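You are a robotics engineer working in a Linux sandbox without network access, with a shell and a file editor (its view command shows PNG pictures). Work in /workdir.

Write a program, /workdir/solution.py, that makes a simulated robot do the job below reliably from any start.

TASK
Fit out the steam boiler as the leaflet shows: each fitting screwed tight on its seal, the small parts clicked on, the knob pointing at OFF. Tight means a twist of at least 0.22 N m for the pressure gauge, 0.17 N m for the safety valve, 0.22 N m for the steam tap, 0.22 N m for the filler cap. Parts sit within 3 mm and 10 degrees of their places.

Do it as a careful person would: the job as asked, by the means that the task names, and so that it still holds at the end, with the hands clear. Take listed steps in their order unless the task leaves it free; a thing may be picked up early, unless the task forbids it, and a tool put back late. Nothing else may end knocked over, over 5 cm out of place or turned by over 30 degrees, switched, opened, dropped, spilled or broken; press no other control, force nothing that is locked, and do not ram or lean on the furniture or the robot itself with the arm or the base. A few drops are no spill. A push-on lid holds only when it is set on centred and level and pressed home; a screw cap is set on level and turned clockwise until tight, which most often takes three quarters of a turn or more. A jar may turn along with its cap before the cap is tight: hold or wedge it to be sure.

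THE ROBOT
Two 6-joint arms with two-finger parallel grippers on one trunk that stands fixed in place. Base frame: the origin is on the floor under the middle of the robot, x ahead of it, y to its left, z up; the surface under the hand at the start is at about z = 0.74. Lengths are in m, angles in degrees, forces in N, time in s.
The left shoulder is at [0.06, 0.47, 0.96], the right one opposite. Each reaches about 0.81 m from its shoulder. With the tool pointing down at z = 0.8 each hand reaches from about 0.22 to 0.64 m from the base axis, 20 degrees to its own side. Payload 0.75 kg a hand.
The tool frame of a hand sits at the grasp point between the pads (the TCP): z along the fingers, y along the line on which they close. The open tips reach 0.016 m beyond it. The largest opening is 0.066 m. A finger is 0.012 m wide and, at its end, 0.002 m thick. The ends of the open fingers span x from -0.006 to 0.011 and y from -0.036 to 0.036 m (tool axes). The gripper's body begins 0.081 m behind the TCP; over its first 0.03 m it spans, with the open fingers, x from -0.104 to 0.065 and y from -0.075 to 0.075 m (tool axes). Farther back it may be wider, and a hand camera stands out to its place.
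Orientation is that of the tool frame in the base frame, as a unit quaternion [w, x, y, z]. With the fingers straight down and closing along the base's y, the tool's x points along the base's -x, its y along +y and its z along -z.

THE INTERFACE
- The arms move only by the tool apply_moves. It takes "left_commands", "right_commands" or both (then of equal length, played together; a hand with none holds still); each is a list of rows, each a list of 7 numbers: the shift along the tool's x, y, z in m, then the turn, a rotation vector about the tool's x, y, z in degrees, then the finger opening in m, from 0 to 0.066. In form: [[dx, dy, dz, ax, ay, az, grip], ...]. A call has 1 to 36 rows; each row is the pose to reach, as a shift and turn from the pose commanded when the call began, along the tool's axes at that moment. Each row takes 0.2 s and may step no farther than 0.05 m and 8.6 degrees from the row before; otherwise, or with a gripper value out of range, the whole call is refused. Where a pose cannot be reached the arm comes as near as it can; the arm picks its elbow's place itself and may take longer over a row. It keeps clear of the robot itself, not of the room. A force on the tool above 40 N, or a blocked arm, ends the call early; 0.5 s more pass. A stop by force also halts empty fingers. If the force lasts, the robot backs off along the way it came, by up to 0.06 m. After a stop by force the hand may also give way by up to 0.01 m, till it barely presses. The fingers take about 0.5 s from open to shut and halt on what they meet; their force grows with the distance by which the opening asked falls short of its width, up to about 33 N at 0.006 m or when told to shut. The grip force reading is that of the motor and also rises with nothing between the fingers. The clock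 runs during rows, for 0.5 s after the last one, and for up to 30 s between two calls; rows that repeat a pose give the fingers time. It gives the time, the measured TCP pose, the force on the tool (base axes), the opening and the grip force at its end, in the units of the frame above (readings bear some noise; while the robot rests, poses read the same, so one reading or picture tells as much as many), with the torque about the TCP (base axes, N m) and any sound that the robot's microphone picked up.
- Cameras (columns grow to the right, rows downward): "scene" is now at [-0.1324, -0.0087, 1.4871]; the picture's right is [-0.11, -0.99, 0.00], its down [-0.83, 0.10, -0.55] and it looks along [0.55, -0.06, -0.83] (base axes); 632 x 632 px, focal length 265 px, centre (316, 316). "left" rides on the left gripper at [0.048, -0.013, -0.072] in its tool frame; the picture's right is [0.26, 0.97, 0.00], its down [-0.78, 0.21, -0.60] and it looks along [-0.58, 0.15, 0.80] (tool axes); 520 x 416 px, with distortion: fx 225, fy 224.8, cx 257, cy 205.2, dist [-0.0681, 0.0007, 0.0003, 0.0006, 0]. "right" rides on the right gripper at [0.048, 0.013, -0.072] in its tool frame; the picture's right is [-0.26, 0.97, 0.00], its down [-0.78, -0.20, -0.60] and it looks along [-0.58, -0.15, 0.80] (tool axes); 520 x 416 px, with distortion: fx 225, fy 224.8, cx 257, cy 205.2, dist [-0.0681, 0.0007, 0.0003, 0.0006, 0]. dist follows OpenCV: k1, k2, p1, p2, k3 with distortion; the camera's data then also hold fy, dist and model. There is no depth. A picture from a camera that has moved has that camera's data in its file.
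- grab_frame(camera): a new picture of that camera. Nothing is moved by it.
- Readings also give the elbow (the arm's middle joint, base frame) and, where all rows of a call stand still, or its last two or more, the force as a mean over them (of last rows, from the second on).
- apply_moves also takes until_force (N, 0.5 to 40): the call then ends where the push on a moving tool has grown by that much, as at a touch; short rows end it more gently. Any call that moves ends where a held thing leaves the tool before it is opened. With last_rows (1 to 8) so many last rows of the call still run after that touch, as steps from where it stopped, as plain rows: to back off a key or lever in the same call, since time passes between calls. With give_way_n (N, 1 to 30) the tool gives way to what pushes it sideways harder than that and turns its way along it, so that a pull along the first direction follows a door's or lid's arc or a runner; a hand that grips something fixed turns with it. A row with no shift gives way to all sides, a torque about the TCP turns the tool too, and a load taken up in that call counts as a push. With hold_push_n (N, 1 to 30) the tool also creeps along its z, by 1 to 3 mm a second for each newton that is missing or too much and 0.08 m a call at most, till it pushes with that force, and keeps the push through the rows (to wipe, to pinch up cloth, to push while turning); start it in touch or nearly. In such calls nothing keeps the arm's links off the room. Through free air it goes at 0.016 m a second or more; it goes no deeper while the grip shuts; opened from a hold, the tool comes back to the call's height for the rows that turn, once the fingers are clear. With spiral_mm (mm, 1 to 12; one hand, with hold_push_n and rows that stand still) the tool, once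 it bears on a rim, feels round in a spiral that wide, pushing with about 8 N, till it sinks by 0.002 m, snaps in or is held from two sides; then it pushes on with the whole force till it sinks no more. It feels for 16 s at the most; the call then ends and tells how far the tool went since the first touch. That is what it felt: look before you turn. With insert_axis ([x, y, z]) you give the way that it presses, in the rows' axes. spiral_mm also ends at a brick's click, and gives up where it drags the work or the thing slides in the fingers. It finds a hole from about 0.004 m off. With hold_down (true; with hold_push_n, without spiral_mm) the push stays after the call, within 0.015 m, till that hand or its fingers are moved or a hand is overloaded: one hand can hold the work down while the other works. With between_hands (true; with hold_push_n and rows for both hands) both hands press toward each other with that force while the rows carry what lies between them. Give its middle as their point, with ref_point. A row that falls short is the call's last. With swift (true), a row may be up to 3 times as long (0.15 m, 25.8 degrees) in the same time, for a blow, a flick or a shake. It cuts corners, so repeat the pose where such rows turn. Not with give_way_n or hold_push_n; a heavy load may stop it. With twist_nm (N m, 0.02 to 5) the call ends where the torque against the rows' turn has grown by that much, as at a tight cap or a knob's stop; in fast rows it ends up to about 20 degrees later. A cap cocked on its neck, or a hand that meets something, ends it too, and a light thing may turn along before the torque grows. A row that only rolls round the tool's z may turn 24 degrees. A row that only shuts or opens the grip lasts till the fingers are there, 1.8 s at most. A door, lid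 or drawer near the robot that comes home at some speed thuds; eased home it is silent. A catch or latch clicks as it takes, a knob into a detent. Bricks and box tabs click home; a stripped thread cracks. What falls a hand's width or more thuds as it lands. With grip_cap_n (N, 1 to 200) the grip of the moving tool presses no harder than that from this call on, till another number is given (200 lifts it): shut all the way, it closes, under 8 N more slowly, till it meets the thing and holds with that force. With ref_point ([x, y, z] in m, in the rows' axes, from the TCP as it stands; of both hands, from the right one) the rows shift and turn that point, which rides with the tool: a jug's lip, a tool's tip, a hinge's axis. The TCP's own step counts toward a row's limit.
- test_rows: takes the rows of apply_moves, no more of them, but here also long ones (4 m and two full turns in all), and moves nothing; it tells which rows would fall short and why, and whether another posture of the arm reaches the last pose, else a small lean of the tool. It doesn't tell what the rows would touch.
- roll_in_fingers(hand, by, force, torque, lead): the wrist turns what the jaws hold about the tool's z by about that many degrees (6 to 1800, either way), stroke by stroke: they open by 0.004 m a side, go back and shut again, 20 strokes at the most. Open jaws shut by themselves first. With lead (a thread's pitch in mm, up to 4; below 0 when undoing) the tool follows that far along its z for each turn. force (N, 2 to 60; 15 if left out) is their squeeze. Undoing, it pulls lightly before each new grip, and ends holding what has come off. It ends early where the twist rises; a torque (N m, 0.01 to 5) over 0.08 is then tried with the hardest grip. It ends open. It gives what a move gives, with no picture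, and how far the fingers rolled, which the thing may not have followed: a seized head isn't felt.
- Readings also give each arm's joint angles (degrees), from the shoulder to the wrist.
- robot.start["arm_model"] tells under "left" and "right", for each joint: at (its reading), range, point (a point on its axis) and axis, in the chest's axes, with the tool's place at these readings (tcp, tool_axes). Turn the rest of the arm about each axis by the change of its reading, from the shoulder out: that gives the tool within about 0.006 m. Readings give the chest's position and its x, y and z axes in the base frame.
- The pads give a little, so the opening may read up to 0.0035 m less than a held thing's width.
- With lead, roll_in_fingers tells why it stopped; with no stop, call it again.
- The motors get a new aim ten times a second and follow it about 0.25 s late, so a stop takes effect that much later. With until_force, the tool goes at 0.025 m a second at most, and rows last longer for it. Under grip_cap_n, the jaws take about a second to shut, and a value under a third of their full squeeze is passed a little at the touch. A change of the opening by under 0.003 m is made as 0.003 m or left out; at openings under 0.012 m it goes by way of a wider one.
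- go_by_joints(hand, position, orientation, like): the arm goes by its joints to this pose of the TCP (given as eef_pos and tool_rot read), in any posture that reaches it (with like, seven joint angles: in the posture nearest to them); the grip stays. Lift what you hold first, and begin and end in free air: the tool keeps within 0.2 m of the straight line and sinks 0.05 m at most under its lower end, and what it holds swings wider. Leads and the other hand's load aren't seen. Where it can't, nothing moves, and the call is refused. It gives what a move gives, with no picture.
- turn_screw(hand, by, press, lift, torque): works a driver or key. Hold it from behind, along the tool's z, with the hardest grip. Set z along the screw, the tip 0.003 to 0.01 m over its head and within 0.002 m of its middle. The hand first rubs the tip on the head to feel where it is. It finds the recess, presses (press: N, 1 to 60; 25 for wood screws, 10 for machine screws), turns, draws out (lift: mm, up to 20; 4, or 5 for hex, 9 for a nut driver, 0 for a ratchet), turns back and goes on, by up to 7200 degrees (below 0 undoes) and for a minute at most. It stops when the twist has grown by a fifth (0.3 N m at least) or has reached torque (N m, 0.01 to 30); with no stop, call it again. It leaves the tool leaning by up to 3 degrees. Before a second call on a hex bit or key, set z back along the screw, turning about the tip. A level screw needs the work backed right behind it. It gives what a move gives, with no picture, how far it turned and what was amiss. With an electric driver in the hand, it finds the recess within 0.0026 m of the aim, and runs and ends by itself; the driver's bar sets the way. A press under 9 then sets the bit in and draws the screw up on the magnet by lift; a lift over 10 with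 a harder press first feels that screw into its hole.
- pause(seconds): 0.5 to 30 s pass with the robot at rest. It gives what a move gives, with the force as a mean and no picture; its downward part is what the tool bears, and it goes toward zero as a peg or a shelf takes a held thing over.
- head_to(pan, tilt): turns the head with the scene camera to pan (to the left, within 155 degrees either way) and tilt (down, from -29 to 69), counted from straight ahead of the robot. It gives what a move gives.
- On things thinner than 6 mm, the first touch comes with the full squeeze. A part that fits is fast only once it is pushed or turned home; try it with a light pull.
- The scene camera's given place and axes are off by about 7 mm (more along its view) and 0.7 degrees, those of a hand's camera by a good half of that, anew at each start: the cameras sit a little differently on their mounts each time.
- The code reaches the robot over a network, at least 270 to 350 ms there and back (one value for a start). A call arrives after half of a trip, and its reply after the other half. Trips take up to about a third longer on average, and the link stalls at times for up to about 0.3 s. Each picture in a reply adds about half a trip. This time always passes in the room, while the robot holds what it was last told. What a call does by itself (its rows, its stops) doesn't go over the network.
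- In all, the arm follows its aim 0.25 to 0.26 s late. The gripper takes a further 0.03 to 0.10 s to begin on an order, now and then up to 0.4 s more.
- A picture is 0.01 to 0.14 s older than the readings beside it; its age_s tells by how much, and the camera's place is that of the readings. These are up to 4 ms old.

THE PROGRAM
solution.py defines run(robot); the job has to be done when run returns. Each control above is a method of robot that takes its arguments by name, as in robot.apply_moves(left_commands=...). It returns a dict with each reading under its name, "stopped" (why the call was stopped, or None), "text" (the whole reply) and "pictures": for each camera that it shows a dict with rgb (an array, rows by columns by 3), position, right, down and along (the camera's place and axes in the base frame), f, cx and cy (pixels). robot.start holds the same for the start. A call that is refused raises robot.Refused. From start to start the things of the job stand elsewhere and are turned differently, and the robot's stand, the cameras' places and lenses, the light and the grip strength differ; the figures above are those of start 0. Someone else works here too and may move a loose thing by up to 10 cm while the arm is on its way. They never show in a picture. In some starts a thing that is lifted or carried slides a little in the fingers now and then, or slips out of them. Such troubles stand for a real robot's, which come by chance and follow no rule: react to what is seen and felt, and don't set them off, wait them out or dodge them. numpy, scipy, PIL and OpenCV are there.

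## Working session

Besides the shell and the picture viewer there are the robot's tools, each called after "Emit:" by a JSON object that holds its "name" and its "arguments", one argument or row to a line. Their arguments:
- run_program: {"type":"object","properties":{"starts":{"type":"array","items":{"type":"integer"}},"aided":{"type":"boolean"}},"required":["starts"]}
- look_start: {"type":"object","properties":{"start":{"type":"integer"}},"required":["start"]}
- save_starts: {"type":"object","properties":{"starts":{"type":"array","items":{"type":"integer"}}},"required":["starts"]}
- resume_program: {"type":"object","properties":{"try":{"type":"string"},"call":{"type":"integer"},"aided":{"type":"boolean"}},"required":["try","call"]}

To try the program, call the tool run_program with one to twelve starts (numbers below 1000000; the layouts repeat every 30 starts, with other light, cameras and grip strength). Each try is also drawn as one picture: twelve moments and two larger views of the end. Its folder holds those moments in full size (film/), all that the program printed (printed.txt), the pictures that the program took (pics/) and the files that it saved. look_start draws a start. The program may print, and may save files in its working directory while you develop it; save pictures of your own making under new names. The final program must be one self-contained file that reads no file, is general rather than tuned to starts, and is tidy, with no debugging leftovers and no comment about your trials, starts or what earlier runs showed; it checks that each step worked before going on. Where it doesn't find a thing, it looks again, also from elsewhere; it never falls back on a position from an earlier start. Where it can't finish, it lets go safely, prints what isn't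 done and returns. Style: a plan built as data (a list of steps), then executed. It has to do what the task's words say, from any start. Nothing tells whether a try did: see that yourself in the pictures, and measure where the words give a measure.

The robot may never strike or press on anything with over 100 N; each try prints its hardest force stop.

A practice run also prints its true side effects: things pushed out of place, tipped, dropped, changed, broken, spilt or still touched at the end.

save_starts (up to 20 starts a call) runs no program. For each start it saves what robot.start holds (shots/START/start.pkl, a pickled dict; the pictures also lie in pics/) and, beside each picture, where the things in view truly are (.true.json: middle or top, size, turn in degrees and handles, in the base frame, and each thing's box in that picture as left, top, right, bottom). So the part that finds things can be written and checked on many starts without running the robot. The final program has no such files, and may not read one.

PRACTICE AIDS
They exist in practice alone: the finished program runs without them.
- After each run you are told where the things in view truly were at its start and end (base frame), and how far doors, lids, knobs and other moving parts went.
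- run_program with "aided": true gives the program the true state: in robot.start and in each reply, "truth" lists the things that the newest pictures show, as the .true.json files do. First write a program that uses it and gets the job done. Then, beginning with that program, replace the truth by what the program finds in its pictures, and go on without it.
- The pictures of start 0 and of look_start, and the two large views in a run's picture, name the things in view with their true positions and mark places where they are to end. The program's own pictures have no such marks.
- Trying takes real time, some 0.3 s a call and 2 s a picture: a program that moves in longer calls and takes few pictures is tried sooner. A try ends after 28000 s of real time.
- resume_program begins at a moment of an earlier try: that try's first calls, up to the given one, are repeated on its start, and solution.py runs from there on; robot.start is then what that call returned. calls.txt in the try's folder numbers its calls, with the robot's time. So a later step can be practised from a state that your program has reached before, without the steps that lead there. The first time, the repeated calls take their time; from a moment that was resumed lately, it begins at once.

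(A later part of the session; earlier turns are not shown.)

Emit:
{"name": "run_program", "arguments": {
  "starts": [37,60,64,65,71,76],
  "aided": true
}}

```text
start 37: the program ran to its end; ended at 449 s after 263 calls; force stops 0; side effects: none; picture: runs/075_start37/film.png
truly, at the start (base frame, m): blue seal middle [0.441, 0.448, 0.764], turned -54.0 degrees; red seal middle [0.482, 0.391, 0.764], turned -54.0 degrees; green seal middle [0.502, 0.492, 0.764], turned -54.0 degrees; black seal middle [0.543, 0.435, 0.764], turned -54.0 degrees; strainer middle [0.309, 0.444, 0.759], turned -17.0 degrees; pressure gauge middle [0.49, -0.227, 0.772], turned 36.0 degrees; safety valve middle [0.326, 0.063, 0.753], turned -97.0 degrees; steam tap middle [0.277, -0.228, 0.751], turned 92.0 degrees; filler cap middle [0.64, -0.113, 0.763], turned -146.0 degrees; red handwheel middle [0.393, -0.296, 0.748], turned -108.0 degrees; green lamp lens middle [0.572, 0.279, 0.748], turned -122.0 degrees; heat knob middle [0.275, -0.036, 0.75], turned -177.0 degrees; blue outlet stopper middle [0.47, -0.334, 0.75], turned -109.0 degrees; stopper stand middle [0.305, -0.105, 0.75], turned -90.0 degrees; fitting board middle [0.484, -0.169, 0.75], turned -90.0 degrees; seal board middle [0.494, 0.443, 0.754], turned -54.0 degrees
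truly, at the end (base frame, m): blue seal middle [0.429, 0.449, 0.764], turned -54.0 degrees; red seal middle [0.469, 0.392, 0.764], turned -54.0 degrees; green seal middle [0.493, 0.493, 0.767], turned -67.0 degrees; black seal middle [0.538, 0.439, 0.764], turned -58.0 degrees; strainer middle [0.309, 0.444, 0.759], turned -17.0 degrees; pressure gauge middle [0.49, -0.227, 0.772], turned 36.0 degrees; safety valve middle [0.326, 0.063, 0.753], turned -97.0 degrees; steam tap middle [0.277, -0.228, 0.751], turned 92.0 degrees; filler cap middle [0.64, -0.113, 0.763], turned -146.0 degrees; red handwheel middle [0.393, -0.296, 0.748], turned -108.0 degrees; heat knob middle [0.275, -0.036, 0.75], turned -177.0 degrees; blue outlet stopper middle [0.47, -0.334, 0.75], turned -109.0 degrees; seal board middle [0.481, 0.444, 0.754], turned -54.0 degrees; leaflet middle [0.776, 0.191, 0.873], turned -74.0 degrees; fitting board middle [0.484, -0.169, 0.75], turned -90.0 degrees; stopper stand middle [0.305, -0.105, 0.75], turned -90.0 degrees
+ ---++--

start 60: the program ran to its end; ended at 508 s after 309 calls; force stops 0; side effects: none; picture: runs/075_start60/film.png
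truly, at the start (base frame, m): blue seal middle [0.454, 0.379, 0.764], turned -118.0 degrees; red seal middle [0.421, 0.317, 0.764], turned -118.0 degrees; green seal middle [0.52, 0.344, 0.764], turned -118.0 degrees; black seal middle [0.488, 0.282, 0.764], turned -118.0 degrees; strainer middle [0.291, 0.23, 0.759], turned 105.0 degrees; pressure gauge middle [0.568, -0.437, 0.762], turned 49.0 degrees; safety valve middle [0.642, -0.298, 0.753], turned 118.0 degrees; steam tap middle [0.306, -0.402, 0.751], turned 27.0 degrees; filler cap middle [0.57, -0.311, 0.773], turned 96.0 degrees; red handwheel middle [0.374, -0.261, 0.748], turned -95.0 degrees; green lamp lens middle [0.317, -0.007, 0.748], turned -40.0 degrees; heat knob middle [0.69, -0.182, 0.75], turned -176.0 degrees; blue outlet stopper middle [0.388, -0.466, 0.75], turned -123.0 degrees; stopper stand middle [0.305, -0.205, 0.75], turned -90.0 degrees; seal board middle [0.473, 0.329, 0.754], turned -118.0 degrees; fitting board middle [0.5, -0.305, 0.75], turned -90.0 degrees
truly, at the end (base frame, m): blue seal middle [0.45, 0.379, 0.764], turned -117.0 degrees; red seal middle [0.419, 0.317, 0.764], turned -117.0 degrees; green seal middle [0.52, 0.345, 0.767], turned -122.0 degrees; black seal middle [0.493, 0.282, 0.764], turned -121.0 degrees; strainer middle [0.291, 0.23, 0.759], turned 105.0 degrees; pressure gauge middle [0.568, -0.437, 0.762], turned 49.0 degrees; safety valve middle [0.642, -0.298, 0.753], turned 118.0 degrees; steam tap middle [0.306, -0.402, 0.751], turned 27.0 degrees; filler cap middle [0.57, -0.311, 0.773], turned 96.0 degrees; red handwheel middle [0.374, -0.261, 0.748], turned -95.0 degrees; green lamp lens middle [0.317, -0.007, 0.748], turned -40.0 degrees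; heat knob middle [0.69, -0.182, 0.75], turned -176.0 degrees; blue outlet stopper middle [0.388, -0.466, 0.75], turned -123.0 degrees; seal board middle [0.47, 0.33, 0.754], turned -117.0 degrees; stopper stand middle [0.305, -0.205, 0.75], turned -90.0 degrees; leaflet middle [0.787, 0.07, 0.873], turned -85.0 degrees
+++ +--+--

start 64: the program ran to its end; ended at 447 s after 272 calls; force stops 0; side effects: none; picture: runs/075_start64/film.png
truly, at the start (base frame, m): blue seal middle [0.508, 0.372, 0.764], turned -58.0 degrees; red seal middle [0.545, 0.313, 0.764], turned -58.0 degrees; green seal middle [0.571, 0.413, 0.764], turned -58.0 degrees; black seal middle [0.609, 0.353, 0.764], turned -58.0 degrees; strainer middle [0.352, 0.346, 0.759], turned 160.0 degrees; safety valve middle [0.307, -0.347, 0.753], turned 113.0 degrees; steam tap middle [0.301, -0.278, 0.751], turned -166.0 degrees; filler cap middle [0.648, -0.114, 0.763], turned 159.0 degrees; red handwheel middle [0.414, -0.27, 0.748], turned 94.0 degrees; green lamp lens middle [0.324, 0.14, 0.748], turned -124.0 degrees; heat knob middle [0.337, -0.037, 0.75], turned -26.0 degrees; blue outlet stopper middle [0.516, -0.12, 0.75], turned -1.0 degrees; stopper stand middle [0.355, -0.155, 0.75], turned -90.0 degrees; seal board middle [0.56, 0.364, 0.754], turned -58.0 degrees
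truly, at the end (base frame, m): blue seal middle [0.501, 0.372, 0.764], turned -56.0 degrees; red seal middle [0.539, 0.314, 0.764], turned -56.0 degrees; green seal middle [0.571, 0.413, 0.763], turned -89.0 degrees; black seal middle [0.604, 0.355, 0.767], turned -58.0 degrees; strainer middle [0.352, 0.346, 0.759], turned 160.0 degrees; safety valve middle [0.307, -0.347, 0.753], turned 113.0 degrees; steam tap middle [0.301, -0.278, 0.751], turned -166.0 degrees; filler cap middle [0.648, -0.114, 0.763], turned 159.0 degrees; red handwheel middle [0.414, -0.27, 0.748], turned 94.0 degrees; green lamp lens middle [0.324, 0.14, 0.748], turned -124.0 degrees; heat knob middle [0.337, -0.037, 0.75], turned -26.0 degrees; blue outlet stopper middle [0.516, -0.12, 0.75], turned -1.0 degrees; seal board middle [0.553, 0.366, 0.754], turned -56.0 degrees; leaflet middle [0.827, 0.13, 0.873], turned -91.0 degrees; stopper stand middle [0.355, -0.155, 0.75], turned -90.0 degrees; fitting board middle [0.55, -0.255, 0.75], turned -90.0 degrees
+++++ -++

start 65: the program ran to its end; ended at 408 s after 183 calls; force stops 0; side effects: none; picture: runs/075_start65/film.png
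truly, at the start (base frame, m): blue seal middle [0.488, 0.408, 0.764], turned -101.0 degrees; red seal middle [0.475, 0.34, 0.764], turned -101.0 degrees; green seal middle [0.562, 0.394, 0.764], turned -101.0 degrees; black seal middle [0.549, 0.326, 0.764], turned -101.0 degrees; strainer middle [0.343, 0.398, 0.759], turned -115.0 degrees; pressure gauge middle [0.604, -0.074, 0.762], turned -105.0 degrees; safety valve middle [0.354, -0.378, 0.753], turned -91.0 degrees; steam tap middle [0.525, -0.177, 0.751], turned 84.0 degrees; filler cap middle [0.359, -0.439, 0.763], turned -54.0 degrees; red handwheel middle [0.306, -0.247, 0.748], turned 153.0 degrees; red lamp lens middle [0.296, 0.169, 0.748], turned 131.0 degrees; heat knob middle [0.724, -0.221, 0.75], turned 177.0 degrees; blue outlet stopper middle [0.383, -0.137, 0.75], turned 97.0 degrees; stopper stand middle [0.305, -0.155, 0.75], turned -90.0 degrees; fitting board middle [0.439, -0.294, 0.75], turned -81.0 degrees; seal board middle [0.521, 0.366, 0.754], turned -101.0 degrees
truly, at the end (base frame, m): blue seal middle [0.494, 0.41, 0.764], turned -104.0 degrees; red seal middle [0.481, 0.341, 0.764], turned -100.0 degrees; green seal middle [0.531, 0.401, 0.752], turned -78.0 degrees; black seal middle [0.552, 0.328, 0.766], turned -98.0 degrees; strainer middle [0.343, 0.398, 0.759], turned -115.0 degrees; pressure gauge middle [0.604, -0.074, 0.762], turned -105.0 degrees; safety valve middle [0.354, -0.378, 0.753], turned -91.0 degrees; steam tap middle [0.525, -0.177, 0.751], turned 84.0 degrees; filler cap middle [0.359, -0.439, 0.763], turned -54.0 degrees; red handwheel middle [0.306, -0.247, 0.748], turned 153.0 degrees; red lamp lens middle [0.296, 0.169, 0.748], turned 131.0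 degrees; green lamp lens middle [0.558, 0.152, 0.748], turned 33.0 degrees; heat knob middle [0.724, -0.221, 0.75], turned 177.0 degrees; blue outlet stopper middle [0.383, -0.137, 0.75], turned 97.0 degrees; seal board middle [0.527, 0.368, 0.754], turned -100.0 degrees; leaflet middle [0.772, 0.066, 0.873], turned -88.0 degrees
--

start 71: the program ran to its end; ended at 623 s after 367 calls; force stops 0; side effects: none; picture: runs/075_start71/film.png
truly, at the start (base frame, m): blue seal middle [0.332, 0.28, 0.764], turned -68.0 degrees; red seal middle [0.358, 0.215, 0.764], turned -68.0 degrees; green seal middle [0.401, 0.308, 0.764], turned -68.0 degrees; black seal middle [0.428, 0.243, 0.764], turned -68.0 degrees; strainer middle [0.606, 0.095, 0.759], turned -137.0 degrees; pressure gauge middle [0.291, -0.201, 0.762], turned 163.0 degrees; safety valve middle [0.649, -0.309, 0.752], turned 117.0 degrees; steam tap middle [0.602, -0.109, 0.751], turned 167.0 degrees; filler cap middle [0.499, -0.331, 0.773], turned -127.0 degrees; red handwheel middle [0.298, -0.054, 0.748], turned -152.0 degrees; red lamp lens middle [0.329, 0.086, 0.748], turned -65.0 degrees; green lamp lens middle [0.287, 0.066, 0.748], turned 62.0 degrees; heat knob middle [0.331, -0.369, 0.75], turned -18.0 degrees; blue outlet stopper middle [0.318, -0.441, 0.75], turned -138.0 degrees; stopper stand middle [0.305, -0.305, 0.75], turned -90.0 degrees; seal board middle [0.382, 0.262, 0.754], turned -68.0 degrees
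truly, at the end (base frame, m): blue seal middle [0.332, 0.281, 0.764], turned -68.0 degrees; red seal middle [0.358, 0.217, 0.764], turned -68.0 degrees; green seal middle [0.402, 0.31, 0.764], turned -88.0 degrees; black seal middle [0.435, 0.242, 0.764], turned -81.0 degrees; strainer middle [0.606, 0.095, 0.759], turned -137.0 degrees; pressure gauge middle [0.291, -0.201, 0.762], turned 163.0 degrees; safety valve middle [0.649, -0.309, 0.752], turned 117.0 degrees; filler cap middle [0.499, -0.331, 0.773], turned -127.0 degrees; red handwheel middle [0.298, -0.054, 0.748], turned -152.0 degrees; red lamp lens middle [0.329, 0.086, 0.748], turned -65.0 degrees; green lamp lens middle [0.287, 0.066, 0.748], turned 62.0 degrees; heat knob middle [0.331, -0.369, 0.75], turned -18.0 degrees; blue outlet stopper middle [0.318, -0.441, 0.75], turned -138.0 degrees; seal board middle [0.382, 0.264, 0.754], turned -68.0 degrees; stopper stand middle [0.305, -0.305, 0.75], turned -90.0 degrees; fitting board middle [0.488, -0.421, 0.75], turned -67.0 degrees
++-+++ +-+-

start 76: the program ran to its end; ended at 443 s after 249 calls; force stops 0; side effects: none; picture: runs/075_start76/film.png
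truly, at the start (base frame, m): blue seal middle [0.472, 0.359, 0.764], turned -99.0 degrees; red seal middle [0.461, 0.289, 0.764], turned -99.0 degrees; green seal middle [0.546, 0.347, 0.764], turned -99.0 degrees; black seal middle [0.535, 0.278, 0.764], turned -99.0 degrees; strainer middle [0.361, 0.238, 0.759], turned 127.0 degrees; pressure gauge middle [0.437, -0.251, 0.762], turned -163.0 degrees; safety valve middle [0.313, -0.238, 0.753], turned 29.0 degrees; filler cap middle [0.649, -0.16, 0.773], turned 72.0 degrees; red handwheel middle [0.329, 0.016, 0.748], turned 164.0 degrees; red lamp lens middle [0.361, 0.524, 0.748], turned -179.0 degrees; green lamp lens middle [0.663, 0.428, 0.748], turned -5.0 degrees; heat knob middle [0.348, -0.323, 0.75], turned -92.0 degrees; blue outlet stopper middle [0.374, 0.117, 0.75], turned 136.0 degrees; stopper stand middle [0.355, -0.155, 0.75], turned -90.0 degrees; fitting board middle [0.594, -0.232, 0.75], turned -91.0 degrees; seal board middle [0.506, 0.318, 0.754], turned -99.0 degrees
truly, at the end (base frame, m): red seal middle [0.459, 0.291, 0.764], turned -98.0 degrees; green seal middle [0.543, 0.342, 0.763], turned -127.0 degrees; black seal middle [0.529, 0.28, 0.766], turned -95.0 degrees; strainer middle [0.361, 0.238, 0.759], turned 127.0 degrees; pressure gauge middle [0.437, -0.251, 0.762], turned -163.0 degrees; safety valve middle [0.313, -0.238, 0.753], turned 29.0 degrees; filler cap middle [0.649, -0.16, 0.773], turned 72.0 degrees; red handwheel middle [0.329, 0.016, 0.748], turned 164.0 degrees; green lamp lens middle [0.663, 0.428, 0.748], turned -5.0 degrees; heat knob middle [0.348, -0.323, 0.75], turned -92.0 degrees; blue outlet stopper middle [0.374, 0.117, 0.75], turned 136.0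 degrees; seal board middle [0.503, 0.321, 0.754], turned -98.0 degrees; leaflet middle [0.842, 0.028, 0.873], turned -96.0 degrees; stopper stand middle [0.355, -0.155, 0.75], turned -90.0 degrees
- -+-
```

```bash
cd /workdir; for d in runs/075_*; do echo == $d; cat $d/trace.txt | cut -c1-220 | head -60; done; wc -l src/*.py
```

```text
== runs/075_start37
ck survey 49
missing []
gre c65 less 6.0 pace 1.00 lean 30  27.9/16 -> 23.2/2 calls 3 slid 4 tilt 3 board 0.754
askew [0.502, 0.492, 0.767] y-64.0 t23
bla c113 less 6.0 pace 0.35 lean 0  47.7/4 -> 46.5/0 calls 3 STAYED tilt 0 board 0.754
bla c128 less 3.5 pace 0.35 lean 1  49.6/3 -> 48.4/0 calls 3 STAYED tilt 0 board 0.754
bla c142 less 6.0 pace 0.35 lean 0  48.4/10 -> 45.6/0 calls 3 STAYED tilt 0 board 0.754
bla c157 less 3.5 pace 1.00 lean 0  49.0/2 -> 48.7/1 calls 1 slid -0 tilt 3 board 0.754
bla c183 less 6.0 pace 1.00 lean 1  47.7/10 -> 45.3/0 calls 3 slid 1 tilt 1 board 0.754
bla c212 less 6.0 pace 0.35 lean 0  48.7/9 -> 45.6/0 calls 3 STAYED tilt 0 board 0.754
bla c225 less 3.5 pace 1.00 lean 0  49.6/3 -> 48.7/0 calls 3 STAYED tilt 30 board 0.754
TROUBLE the black seal is not where it was
TROUBLE the black seal is not where it was
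TROUBLE the black seal is not where it was
TROUBLE the black seal is not where it was
TROUBLE the black seal is not where it was
TROUBLE the black seal is not where it was
TROUBLE the black seal is not where it was
== runs/075_start60
ck survey 50
missing []
gre c65 less 3.5 pace 1.00 lean 30  28.1/8 -> 25.5/0 calls 3 slid 5 tilt 1 board 0.754
gre c95 less 3.5 pace 1.00 lean 30  27.8/4 -> 26.6/1 calls 3 slid 9 tilt 2 board 0.754
gre c121 less 3.5 pace 1.00 lean 0  27.8/3 -> 27.0/2 calls 3 slid 5 tilt 2 board 0.754
askew [0.521, 0.345, 0.767] y-123.0 t22
bla c150 less 6.0 pace 1.00 lean 1  49.6/16 -> 44.4/1 calls 3 slid 0 tilt 1 board 0.754
bla c177 less 6.0 pace 0.35 lean 0  48.8/16 -> 47.4/0 calls 3 STAYED tilt 0 board 0.754
bla c194 less 3.5 pace 1.00 lean 8  49.6/4 -> 48.1/0 calls 3 STAYED tilt 0 board 0.754
bla c216 less 3.5 pace 0.35 lean 1  49.2/4 -> 48.5/0 calls 3 slid 0 tilt 2 board 0.754
bla c240 less 6.0 pace 0.35 lean 7  49.2/16 -> 47.4/0 calls 3 STAYED tilt 0 board 0.754
bla c256 less 6.0 pace 1.00 lean 7  49.6/19 -> 47.0/0 calls 3 STAYED tilt 29 board 0.754
TROUBLE the black seal is not where it was
TROUBLE the black seal is not where it was
TROUBLE the black seal is not where it was
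TROUBLE the black seal is not where it was
TROUBLE the black seal is not where it was
TROUBLE the black seal is not where it was
TROUBLE the black seal is not where it was
TROUBLE the black seal is not where it was
TROUBLE the black seal is not where it was
TROUBLE the black seal is not where it was
== runs/075_start64
ck survey 48
missing []
gre c67 less 3.5 pace 0.35 lean 1  29.3/13 -> 25.6/1 calls 3 slid 4 tilt 2 board 0.754
gre c101 less 3.5 pace 1.00 lean 1  29.3/12 -> 25.6/1 calls 3 slid 5 tilt 1 board 0.754
gre c130 less 3.5 pace 0.35 lean 1  28.3/10 -> 25.7/1 calls 3 slid 1 tilt 7 board 0.754
gre c151 less 3.5 pace 0.35 lean 0  26.9/1 -> 26.8/1 calls 1 slid 0 tilt 1 board 0.754
gre c177 less 3.5 pace 0.35 lean 0  26.5/0 -> 26.5/0 calls 1 slid 1 tilt 0 board 0.754
TROUBLE the green seal is not where it was
TROUBLE the green seal is not where it was
TROUBLE the green seal is not where it was
bla c215 less 3.5 pace 0.35 lean 7  49.7/4 -> 48.5/0 calls 3 STAYED tilt 0 board 0.754
bla c232 less 3.5 pace 1.00 lean 7  49.3/2 -> 48.6/0 calls 3 slid 0 tilt 6 board 0.754
bla c255 less 3.5 pace 1.00 lean 7  49.8/6 -> 48.5/0 calls 3 slid 6 tilt 3 board 0.754
askew [0.604, 0.355, 0.767] y-58.0 t8
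== runs/075_start65
ck survey 68
missing ['red lens']
gre c81 less 3.5 pace 1.00 lean 30  29.2/16 -> 27.0/0 calls 3 STAYED tilt 0 board 0.754
gre c105 less 6.0 pace 1.00 lean 1  27.9/24 -> 25.3/0 calls 3 STAYED tilt 180 board 0.754
TROUBLE the green seal is not where it was
TROUBLE the green seal is not where it was
TROUBLE the green seal is not where it was
TROUBLE the green seal is not where it was
TROUBLE the green seal is not where it was
TROUBLE the green seal is not where it was
TROUBLE the green seal is not where it was
TROUBLE the green seal is not where it was
TROUBLE the green seal is not where it was
TROUBLE the green seal is not where it was
TROUBLE the green seal is not where it was
TROUBLE the green seal is not where it was
askew [0.531, 0.401, 0.752] y-78.0 t180
askew [0.552, 0.328, 0.766] y-98.0 t15
== runs/075_start71
ck survey 49
missing []
gre c64 less 3.5 pace 0.35 lean 0  29.4/13 -> 25.6/1 calls 3 slid 4 tilt 4 board 0.754
gre c98 less 3.5 pace 1.00 lean 1  28.8/7 -> 26.7/0 calls 3 slid -0 tilt 5 board 0.754
gre c134 less 3.5 pace 1.00 lean 30  28.6/6 -> 26.7/0 calls 3 STAYED tilt 0 board 0.754
gre c148 less 6.0 pace 1.00 lean 30  29.2/19 -> 23.7/2 calls 3 slid 3 tilt 0 board 0.754
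gre c170 less 6.0 pace 0.35 lean 30  27.9/16 -> 23.5/1 calls 3 slid 5 tilt 1 board 0.754
gre c198 less 6.0 pace 0.35 lean 1  26.9/10 -> 23.9/0 calls 3 slid -1 tilt 8 board 0.754
bla c232 less 6.0 pace 0.35 lean 0  49.3/16 -> 44.5/1 calls 3 slid 1 tilt 1 board 0.754
bla c252 less 6.0 pace 1.00 lean 1  50.4/19 -> 44.5/0 calls 3 STAYED tilt 0 board 0.754
bla c268 less 3.5 pace 1.00 lean 1  48.9/1 -> 48.7/0 calls 1 slid -1 tilt 1 board 0.754
bla c292 less 3.5 pace 1.00 lean 1  49.1/1 -> 49.3/0 calls 1 STAYED tilt 30 board 0.754
TROUBLE the black seal is not where it was
TROUBLE the black seal is not where it was
TROUBLE the black seal is not where it was
TROUBLE the black seal is not where it was
TROUBLE the black seal is not where it was
TROUBLE the black seal is not where it was
TROUBLE the black seal is not where it was
TROUBLE the black seal is not where it was
TROUBLE the black seal is not where it was
TROUBLE the black seal is not where it was
TROUBLE the black seal is not where it was
TROUBLE the black seal is not where it was
TROUBLE the black seal is not where it was
TROUBLE the black seal is not where it was
== runs/075_start76
ck survey 48
missing []
gre c66 less 6.0 pace 0.35 lean 30  28.9/29 -> 24.7/0 calls 3 STAYED tilt 59 board 0.754
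TROUBLE the green seal is not where it was
TROUBLE the green seal is not where it was
TROUBLE the green seal is not where it was
TROUBLE the green seal is not where it was
TROUBLE the green seal is not where it was
TROUBLE the green seal is not where it was
TROUBLE the green seal is not where it was
TROUBLE the green seal is not where it was
TROUBLE the green seal is not where it was
TROUBLE the green seal is not where it was
TROUBLE the green seal is not where it was
TROUBLE the green seal is not where it was
TROUBLE the green seal is not where it was
TROUBLE the green seal is not where it was
TROUBLE the green seal is not where it was
TROUBLE the green seal is not where it was
TROUBLE the green seal is not where it was
TROUBLE the green seal is not where it was
TROUBLE the green seal is not where it was
TROUBLE the green seal is not where it was
TROUBLE the green seal is not where it was
TROUBLE the green seal is not where it was
bla c196 less 6.0 pace 0.35 lean 7  49.0/19 -> 46.4/0 calls 3 STAYED tilt 0 board 0.754
bla c214 less 3.5 pace 1.00 lean 0  49.4/3 -> 48.6/0 calls 3 slid -0 tilt 3 board 0.754
bla c240 less 6.0 pace 0.35 lean 0  49.0/17 -> 44.5/0 calls 3 STAYED tilt 13 board 0.754
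askew [0.529, 0.28, 0.766] y-95.0 t13
   109 src/a_geometry.py
   299 src/b_arm.py
   132 src/c_space.py
   137 src/d_solids.py
   211 src/e_vision.py
   190 src/f_things.py
   340 src/g_world.py
   102 src/h_moves.py
   177 src/i_grasps.py
   308 src/j_hands.py
   254 src/k_mates.py
    25 src/l_plan.py
    15 src/m_run.py
  2299 total
```

```bash
cd /workdir; cat dev/e32.py; cat src/a_geometry.py src/b_arm.py
```

```text
def main(robot):
    W=fresh(robot);rng=np.random.default_rng(int(abs(robot.start['left_eef_pos'][0])*1e4));arm=W.arms['left'];res=[]
    for name in ('green seal','black seal'):
        th=W.things[name];R=th.shape.corners[:,0].max()/MM;t0=robot.time
        while robot.time<t0+230:
            less,pace,leans=rng.choice([3.5,6]),rng.choice([.35,1.]),[(0,15),(30,45)][rng.integers(2) if name[0]=='g' else 0]
            th.holds=[Hold(-8.5,2*R-less,10.5,leans=leans,loose=99)];c=W.taking_costs(th,th.T,W.bulks([th]));c[1]=np.inf
            if np.isinf(c.min()): t0-=10;continue
            g=W.grasp_at(th.holds,np.unravel_index(c.argmin(),c.shape));hold=g.hold;planned=th.T;views=[]
            try:
                W.hover(arm,planned@g.tool,min(WIDE,(2*R+12)*MM))
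                for height in (0.016,0.008):
                    views.append(W.look(arm));W.confirm(th,views);target=unspun(th.T,planned)@g.tool;W.slide(arm,above(target,height),0.1)
                t=robot.truth[name]
                if t['tilt']>3 or abs(t['centre'][2]-.764)>.0015: print('askew',tr(W,name));break
                arm.home_in(target,g.point,.6*MM);W.set_grip(arm,hold.width);w0=(arm.width*1e3,arm.squeeze);start=arm.tool
                arm.held,arm.grasp,arm.in_hand=th,g,inverse(arm.tool)@th.T;n=ncalls()
                W.rise(arm,pace=pace);n=ncalls()-n;W.look(arm);t=robot.truth[name];up=(arm.tool[2,3]-start[2,3])*1e3;z=(t['centre'][2]-.764)*1e3
                print(name[:3],'c%d less %.1f pace %.2f lean %.0f  %.1f/%.0f -> %.1f/%.0f calls %d'%(ncalls(),less,pace,angle_between(start[:3,2],-UP),*w0,arm.width*1e3,arm.squeeze,n),'STAYED' if z<10 else 'slid %.0f'%(up-z),'tilt',t['tilt'],'board',robot.truth['seal board']['centre'][2])
                res.append('-+'[int(z>=10)])
                if z>=10:
                    W.slide(arm,above(start,.012),.15);arm.home_in(above(start,max(0,up-z-1)*MM),g.point,.5*MM)
                arm.held=None;W.set_grip(arm,(2*R+8)*MM)
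                if z>=10: W.rise(arm)
            except Trouble as t: print('TROUBLE',t);arm.held=None;W.clear_hands()
        W.clear_hands();res.append(' ')
    say(''.join(res))
import re
from collections import namedtuple
from contextlib import suppress
from functools import cached_property

import cv2
import numpy as np
from scipy.spatial import ConvexHull
from scipy.spatial.transform import Rotation

# ---------------------------------------------------------------------------- rigid geometry
# Poses are 4x4 matrices, lengths are in metres and angles in degrees.

MM = 0.001
UP = np.array([0.0, 0.0, 1.0])
norm = np.linalg.norm


def unit(v):
    return np.asarray(v, float) / np.maximum(norm(v, axis=-1, keepdims=True), 1e-12)


def ramp(value, low, high):
    return np.clip((value - low) / (high - low), 0, 1)


def turn(vector):
    return Rotation.from_rotvec(np.radians(vector)).as_matrix()


def turn_of(R):
    return Rotation.from_matrix(R).as_rotvec(degrees=True)


def pose(p=(0, 0, 0), R=None):
    T = np.eye(4)
    T[:3, 3] = p
    if R is not None:
        T[:3, :3] = R
    return T


def identities(shape):
    return np.tile(np.eye(4), shape + (1, 1))


def rot(axis, angle):
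    """The turn about the axis 'x', 'y' or 'z'; an array of angles gives an array of poses."""
    i, j = {'x': (1, 2), 'y': (2, 0), 'z': (0, 1)}[axis]
    T = identities(np.shape(angle))
    T[..., i, i] = T[..., j, j] = np.cos(np.radians(angle))
    T[..., j, i] = np.sin(np.radians(angle))
    T[..., i, j] = -T[..., j, i]
    return T


def shift(x=0.0, y=0.0, z=0.0):
    T = identities(np.broadcast(x, y, z).shape)
    T[..., 0, 3], T[..., 1, 3], T[..., 2, 3] = x, y, z
    return T


def above(T, height):
    return shift(z=height) @ T


def inverse(T):
    return np.linalg.inv(T)


def apply(T, points):
    points = np.asarray(points, float)
    if points.ndim == 1:
        return T[..., :3, :3] @ points + T[..., :3, 3]
    return points @ np.swapaxes(T[..., :3, :3], -1, -2) + T[..., None, :3, 3]


def nudge(T, x, centre=None):
    """T shifted by x[:3] and turned by x[3:] about a centre, all in the outer frame."""
    x = np.asarray(x, float)
    centre = T[:3, 3] if centre is None else centre
    move = identities(x.shape[:-1])
    move[..., :3, :3] = turn(x[..., 3:6])
    move[..., :3, 3] = centre + x[..., :3] - move[..., :3, :3] @ centre
    return move @ T


def gap(A, B):
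    """The nudge that takes pose B to pose A."""
    return np.r_[A[:3, 3] - B[:3, 3], turn_of(A[:3, :3] @ B[:3, :3].T)]


def between(A, B, step=0.006, swing=3.0):
    """Poses along the straight way from A to B, both included."""
    x = gap(B, A)
    count = int(max(norm(x[:3]) / step, norm(x[3:]) / swing)) + 2
    return nudge(A, np.linspace(0, 1, count)[:, None] * x)


def wrap(angle, period=360.0):
    return (angle + period / 2) % period - period / 2


def heading(v):
    return np.degrees(np.arctan2(v[..., 1], v[..., 0]))


def angle_between(a, b):
    return np.degrees(np.arccos(np.clip((unit(a) * unit(b)).sum(-1), -1, 1)))


# ---------------------------------------------------------------------------- the arms
# Joints: waist, shoulder, elbow, forearm roll, wrist pitch, wrist roll.

SIDES = ('left', 'right')
SIGN = {'left': 1, 'right': -1}
SHOULDER = {side: np.array([0.06, 0.47 * SIGN[side], 0.96]) for side in SIDES}
UPPER_ARM, CRANK, FOREARM, HAND = np.hypot(0.3, 0.06), np.degrees(np.arctan2(0.06, 0.3)), 0.3, 0.2
LOWEST = np.array([-110, -70, 27, -160, 15, -168.0])
HIGHEST = np.array([110, 68, 165, 160, 119, 168.0])
STIFFNESS = np.array([120, 200, 400, 58, 200, 20.0])  # N m per radian
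STRAIN = 18  # N upward, a reading that the joints' friction does not account for
WIDE = 0.066
TIP = np.array([0.0043, 0.0, 0.016])
RUB_LINES = np.array([0, 0, 0.7, 1.3, 1.9, 2.5, 3, 1.5, 0, -0.7, -1.3, -1.9, -2.5, -3, -3]) * MM


class Trouble(Exception):
    """A step went otherwise than planned."""


class Hopeless(Trouble):
    """A trouble that another try would not mend."""


def forward(side, q):
    """The tool pose at joint angles q."""
    q = np.moveaxis(np.asarray(q, float), -1, 0)
    return (shift(*SHOULDER[side]) @ rot('z', q[0]) @ rot('y', q[1]) @ shift(0.06, 0, 0.3) @ rot('y', q[2])
            @ shift(z=FOREARM) @ rot('z', q[3]) @ rot('y', q[4]) @ rot('z', q[5]) @ shift(z=HAND))


def solve(side, T):
    """The joint angles for tool pose T, with the elbow up and the wrist bent down."""
    wrist = T[..., :3, 3] - HAND * T[..., :3, 2] - SHOULDER[side]
    cosine = ((wrist ** 2).sum(-1) - UPPER_ARM ** 2 - FOREARM ** 2) / (2 * UPPER_ARM * FOREARM)
    bend = np.arccos(np.clip(cosine, -1, 1))
    pitch = np.arctan2(norm(wrist[..., :2], axis=-1), wrist[..., 2]) \
        - np.arctan2(FOREARM * np.sin(bend), UPPER_ARM + FOREARM * np.cos(bend))
    waist, shoulder, elbow = heading(wrist), np.degrees(pitch) - CRANK, np.degrees(bend) + CRANK
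    M = rot('y', -shoulder - elbow) @ rot('z', -waist) @ T
    return np.stack([waist, shoulder, elbow, heading(M[..., :2, 2]), angle_between(M[..., :3, 2], UP),
                     heading(M[..., 2, :2] * [-1, 1])], -1)


def slack(q):
    """Degrees left to the nearest working limit of a joint; negative beyond one."""
    return np.minimum(q - LOWEST, HIGHEST - q).min(-1)


def jacobian(side, q, point):
    """How a point on the tool shifts, and the tool turns, for a degree of each joint."""
    T = forward(side, np.vstack([q, q + 0.01 * np.eye(6)])) @ pose(point)
    return np.stack([gap(moved, T[0]) * 100 for moved in T[1:]], 1)


def nominal_mount(side):
    s = SIGN[side]
    axes = np.array([[0.2572 * s, 0.9663, 0], [-0.7755, 0.2064 * s, -0.5966], [-0.5765, 0.1534 * s, 0.8026]])
    return pose([0.048, -0.013 * s, -0.072], Rotation.from_matrix(axes.T).as_matrix())


def servo_model(q):
    """How far each joint sags from its aim, and how far friction makes it trail."""
    _, shoulder, elbow, roll, pitch, _ = np.moveaxis(np.radians(q), -1, 0)
    sine, cosine = np.sin(shoulder + elbow), np.cos(shoulder + elbow)
    upper, fore, one = 0.06 * np.cos(shoulder) + 0.3 * np.sin(shoulder), 0.3 * sine, np.ones(np.shape(roll))
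    hand = HAND * (sine * np.cos(pitch) + cosine * np.sin(pitch) * np.cos(roll))
    sag = [0 * one, 0.03 + 3.83 * upper + 2.31 * fore + 1.71 * hand, -0.35 + 2.43 * fore + 0.19 * hand,
           -2.7 * HAND * sine * np.sin(pitch) * np.sin(roll), 1.2 * hand, 0 * one]
    friction = [0.12 * one, 0.5 + 1.46 * upper + 1.36 * fore + 0.51 * hand, 0.05 + 1.68 * fore - 1.92 * hand,
                0.2 * one, 0.3 * one, 0.25 * one]
    return np.stack(sag, -1), np.stack(friction, -1)


class Arm:
    """One arm: what it was told, what it reads, and where it truly is."""

    def __init__(self, robot, side, pair):
        self.robot, self.side, self.pair = robot, side, pair
        self.offset = np.zeros(6)
        self.mount, self.stand = nominal_mount(side), np.eye(4)
        self.aim, self.in_step = None, False
        self.lean = np.zeros(6)
        self.grip = self.spread = WIDE
        self.held = self.grasp = self.in_hand = None
        self.clicks = 0
        self.take_reading(robot.start)

    def take_reading(self, reply):
        w, x, y, z = reply[self.side + '_tool_rot']
        read = pose(reply[self.side + '_eef_pos'], Rotation.from_quat([x, y, z, w]).as_matrix())
        self.read = solve(self.side, read)
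        self.width, self.squeeze = reply[self.side + '_gripper_width'], reply[self.side + '_grasp_force']
        self.force, self.torque = (np.array(reply[self.side + name]) for name in ('_contact_force', '_ft_torque'))
        self.stop, self.reply = reply['stopped'] or '', reply
        self.in_step &= not self.stop  # a stop of either arm resets what both were told
        self.clicks += bool(re.search('heard.*(snap|click)', reply['text']))

    def call(self, control, **arguments):
        try:
            reply = getattr(self.robot, control)(**arguments)
        except self.robot.Refused as refusal:
            raise Trouble(f'the {self.side} arm refused a move: {refusal}') from refusal
        for arm in self.pair.values():
            arm.take_reading(reply)

    @property
    def cradling(self):
        return self.held is not None and self.grasp.hold.loose

    @property
    def q(self):
        return self.read + self.offset

    @property
    def tool(self):
        return self.tool_at(self.q)

    def tool_at(self, q):
        return self.stand @ forward(self.side, q)

    def joints_for(self, T):
        return solve(self.side, inverse(self.stand) @ T)

    def jump(self, q):
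        """Goes by the joints through free air, which also makes the commanded pose known."""
        aim = q - self.offset - servo_model(q)[0]
        T = forward(self.side, aim)
        x, y, z, w = Rotation.from_matrix(T[:3, :3]).as_quat()
        like = np.insert(aim * [-SIGN[self.side], 1, 1, -SIGN[self.side], 1, -SIGN[self.side]], 2, 0)
        self.call('go_by_joints', hand=self.side, position=T[:3, 3].tolist(), orientation=[w, x, y, z],
                  like=like.tolist())
        self.aim, self.in_step, self.lean = aim, True, np.zeros(6)

    def command(self, aims, pace=1.0, wait=0, **options):
        """Plays a path of commanded joint angles; pace is the share of the top speed."""
        aims = np.vstack([self.aim, aims])
        T = forward(self.side, aims)
        swing = Rotation.from_matrix(np.swapaxes(T[:-1, :3, :3], 1, 2) @ T[1:, :3, :3]).magnitude()
        lengths = np.maximum.reduce([norm(np.diff(T[:, :3, 3], axis=0), axis=1) / 0.042, np.degrees(swing) / 7.6,
                                     np.abs(np.diff(aims, axis=0)).max(1) / 10]) / pace
        clock = np.r_[0, np.cumsum(lengths + 1e-9)]
        ticks = np.linspace(0, clock[-1], int(clock[-1]) + 2)[1:]
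        aims = np.stack([np.interp(ticks, clock, joint) for joint in aims.T], 1)
        aims = np.vstack([aims, np.tile(aims[-1], (wait, 1))])
        while len(aims):
            steps = inverse(forward(self.side, self.aim)) @ forward(self.side, aims[:36])
            turns = turn_of(steps[:, :3, :3])
            count = 1 + int(np.cumprod(norm(np.diff(turns, axis=0), axis=1) < 8.5).sum())
            rows = np.c_[steps[:, :3, 3], turns, np.full(len(steps), self.grip)][:count]
            lead = self.aim - self.read
            self.call('apply_moves', **{self.side + '_commands': rows.tolist()}, **options)
            if self.cradling and 'left the tool' in self.stop:  # a cradled ring rattles between the pads
                row = re.search(r'row (\d+)', self.stop)
                aims, lean = aims[min(int(row[1]) if row else count, len(aims) - 1):], self.lean
                self.jump(self.q)
                self.lean = lean
            elif self.stop or 'out of reach' in self.reply['text']:
                self.aim = self.read + (-servo_model(self.q)[0] if self.stop else np.clip(lead, -2, 2))
                self.in_step = False
                return False
            else:
                self.aim, aims = aims[count - 1], aims[count:]
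        return True

    def insist(self, went):
        if not went:
            raise Trouble(f'the {self.side} arm was stopped: {self.stop or "out of reach"}')

    def follow(self, path, **options):
        """Leads the joints along a path of true angles, allowing for their sag and friction."""
        path = np.vstack([self.q, path])
        leans = [self.lean]
        for step in np.diff(path, axis=0):
            leans.append(np.clip(leans[-1] + step / 0.2, -1, 1))
        path, leans = np.insert(path, 1, path[0], 0), np.insert(leans, 1, leans[1], 0)
        sag, friction = servo_model(path)
        aims = path - self.offset - sag + 0.85 * friction * leans
        aims += (self.aim - aims[0]) * np.exp(-norm(path - path[0], axis=1, keepdims=True) / 40)
        self.lean = leans[-1]
        return self.command(aims[1:], **options)

    def slide(self, T, **options):
        """Moves the tool along a straight line."""
        path = self.joints_for(between(self.tool, T)[1:])
        if slack(path).min() < -5:
            raise Trouble('the arm cannot reach that far')
        return self.follow(path, **options)

    def bear(self, T, point, force):
        """Aims at T, and beyond it by as much as makes a point on the tool push straight down with this force."""
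        q = self.joints_for(T)
        sag, friction = servo_model(q)
        torques = np.degrees(jacobian(self.side, self.q, point)[:3]).T @ (-UP * force)
        lead = np.degrees(torques / STIFFNESS) + 0.85 * friction * np.eye(6)[1]
        return self.command([q - self.offset - sag + lead], pace=0.15)

    def relax(self):
        """Makes the arm carry just its own weight where it is."""
        self.lean = np.zeros(6)
        self.command([self.read - servo_model(self.q)[0]], pace=0.3)

    def step_to(self, aim, way=1):
        """Takes a small step; a shoulder that is to go that way is first led to where it stops sticking."""
        if way * (aim[1] - self.aim[1]) > 0:
            sag, friction = servo_model(self.q)
            aim[1] += way * max(0, way * (self.read - sag - self.aim)[1] + 0.85 * friction[1])
            self.lean[1] = way
        self.insist(self.command([aim], wait=1))

    def step_down(self, error, drop, point):
        """Sinks by a step, and takes out most of what a point on the tool is off sideways and in its attitude."""
        aim = self.tool_at(self.aim)
        step = error * [0.6, 0.6, 0, 0.4, 0.4, 0.4] - drop * np.eye(6)[2]
        self.step_to(self.joints_for(nudge(aim, step, apply(aim, point))))

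    def inch(self, error, drop, point):
        """A finer step: down or up by the shoulder alone, and sideways by the wrist, which has the least play."""
        rates, step = jacobian(self.side, self.q, point)[:3], np.zeros(6)
        across = error[:2] * 0.9 / max(1, norm(error[:2]) / (2 * MM))
        way = np.sign(drop)
        step[1] = way * max(0, way * np.linalg.solve(rates[:, [1, 3, 4]], np.r_[across, -drop])[0])
        step[3:5] = np.linalg.solve(rates[:2, 3:5], across - rates[:2, 1] * step[1])
        self.step_to(self.aim + np.clip(step, -3, 3), way)

    def twist(self, T):
        """The torque on the hand about the axis of pose T, with the joints' friction in it."""
        return (self.torque + np.cross(self.tool[:3, 3] - T[:3, 3], self.force)) @ T[:3, 2]

    def error(self, T, point):
        return gap(T @ pose(point), self.tool @ pose(point))

    def home_in(self, T, point, across):
        """Comes down on T till a point on the tool is no farther off sideways than that, or a few steps at that
        height have not got it there."""
        heights = []
        while len(heights) < 18 and np.sum(np.less(heights, 3 * MM)) < 10 and self.force[2] < STRAIN:
            error = self.error(T, point)
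            heights.append(-error[2])
            if heights[-1] < MM and norm(error[:2]) < across:
                return
            if heights[-1] > 3 * MM and len(heights) > 4 and heights[-5] - heights[-1] < 1.2 * MM:
                break
            drop = np.clip(0.65 * heights[-1], 0, (6 if heights[-1] > 0.012 else 3.5) * MM) * (heights[-1] > 0.6 * MM)
            (self.step_down if heights[-1] > 4 * MM else self.inch)(error, drop, point)
        if self.error(T, point)[2] < -4 * MM:
            raise Trouble(f'something is in the way of the {self.side} hand')

    def sink(self, T, point, patience=3):
        """Sinks toward T till it is there or bears lightly on something; returns the height left."""
        heights = [-self.error(T, point)[2]]
        while heights[-1] > 0.5 * MM and self.force[2] < STRAIN \
                and (len(heights) <= patience or heights[-1 - patience] - heights[-1] > 1.5 * MM):
            self.inch(self.error(T, point), 2.5 * MM, point)
            heights.append(-self.error(T, point)[2])
        return heights[-1]

    def ease_up(self, height, point):
        """Lifts a point on the tool straight up, step by step."""
        T = above(self.tool, height)
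        for _ in range(10):
            if self.error(T, point)[2] > 0:
                self.inch(self.error(T, point), -3 * MM, point)

    def rub(self, T, point):
        """Rubs a point on the tool to and fro over T, line by line, till it drops; returns T moved to that place.
        The shoulder stays as it is, and so does its light push."""
        along = unit(self.tool[:3, 1] * [1, 1, 0])
        axes, weights = np.array([np.cross(along, UP), along]), np.array([5000] * 3 + [1] * 3)
        moves = (np.linalg.pinv(weights[:, None] * jacobian(self.side, self.q, point) * [1, 0, 1, 1, 1, 1]) * weights)[:, :3]
        first = error = self.error(T, point)
        aim, lag, play = self.aim + moves @ (first[:3] * [1, 1, 0]), 0.0, np.array([2.5, -2.5]) * MM
        for i, line in enumerate(RUB_LINES):
            wanted = np.array([line, (-1) ** i * 3 * MM])
            self.insist(self.command([aim + moves @ axes.T @ (wanted + [lag, play[i % 2]])], pace=0.06))
            error = self.error(T, point)
            if error[2] - first[2] > 1.6 * MM:
                break
            short = wanted + axes @ error[:3]
            lag, play[i % 2] = np.clip([lag + 0.6 * short[0], play[i % 2] + short[1]], -0.009, 0.009)
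        self.insist(self.command([aim - moves @ (error[:3] * [1, 1, 0])], pace=0.1))
        return pose(-error[:3] * [1, 1, 0]) @ T

    def push(self, T, point, hardest, enough=99):
        """Pushes down ever harder, till there is a click or it bears at T with enough force; returns the height
        left."""
        force, clicks, counter = 3, self.clicks, np.zeros(3)
        left = self.sink(T, point)
        while force <= hardest and self.clicks == clicks:
            went = self.bear(pose(counter) @ above(T, left - 0.002), point, force)
            error = self.error(T, point)[:3]
            before, left, counter = left, -error[2], np.clip(counter + error * [0.7, 0.7, 0], -0.005, 0.005)
            if not went or left < -2.5 * MM or left < 2 * MM and before - left < 0.3 * MM and force >= enough:
                break
            force += 3 * (before - left < 2.5 * MM)
        self.relax()
        return left
```

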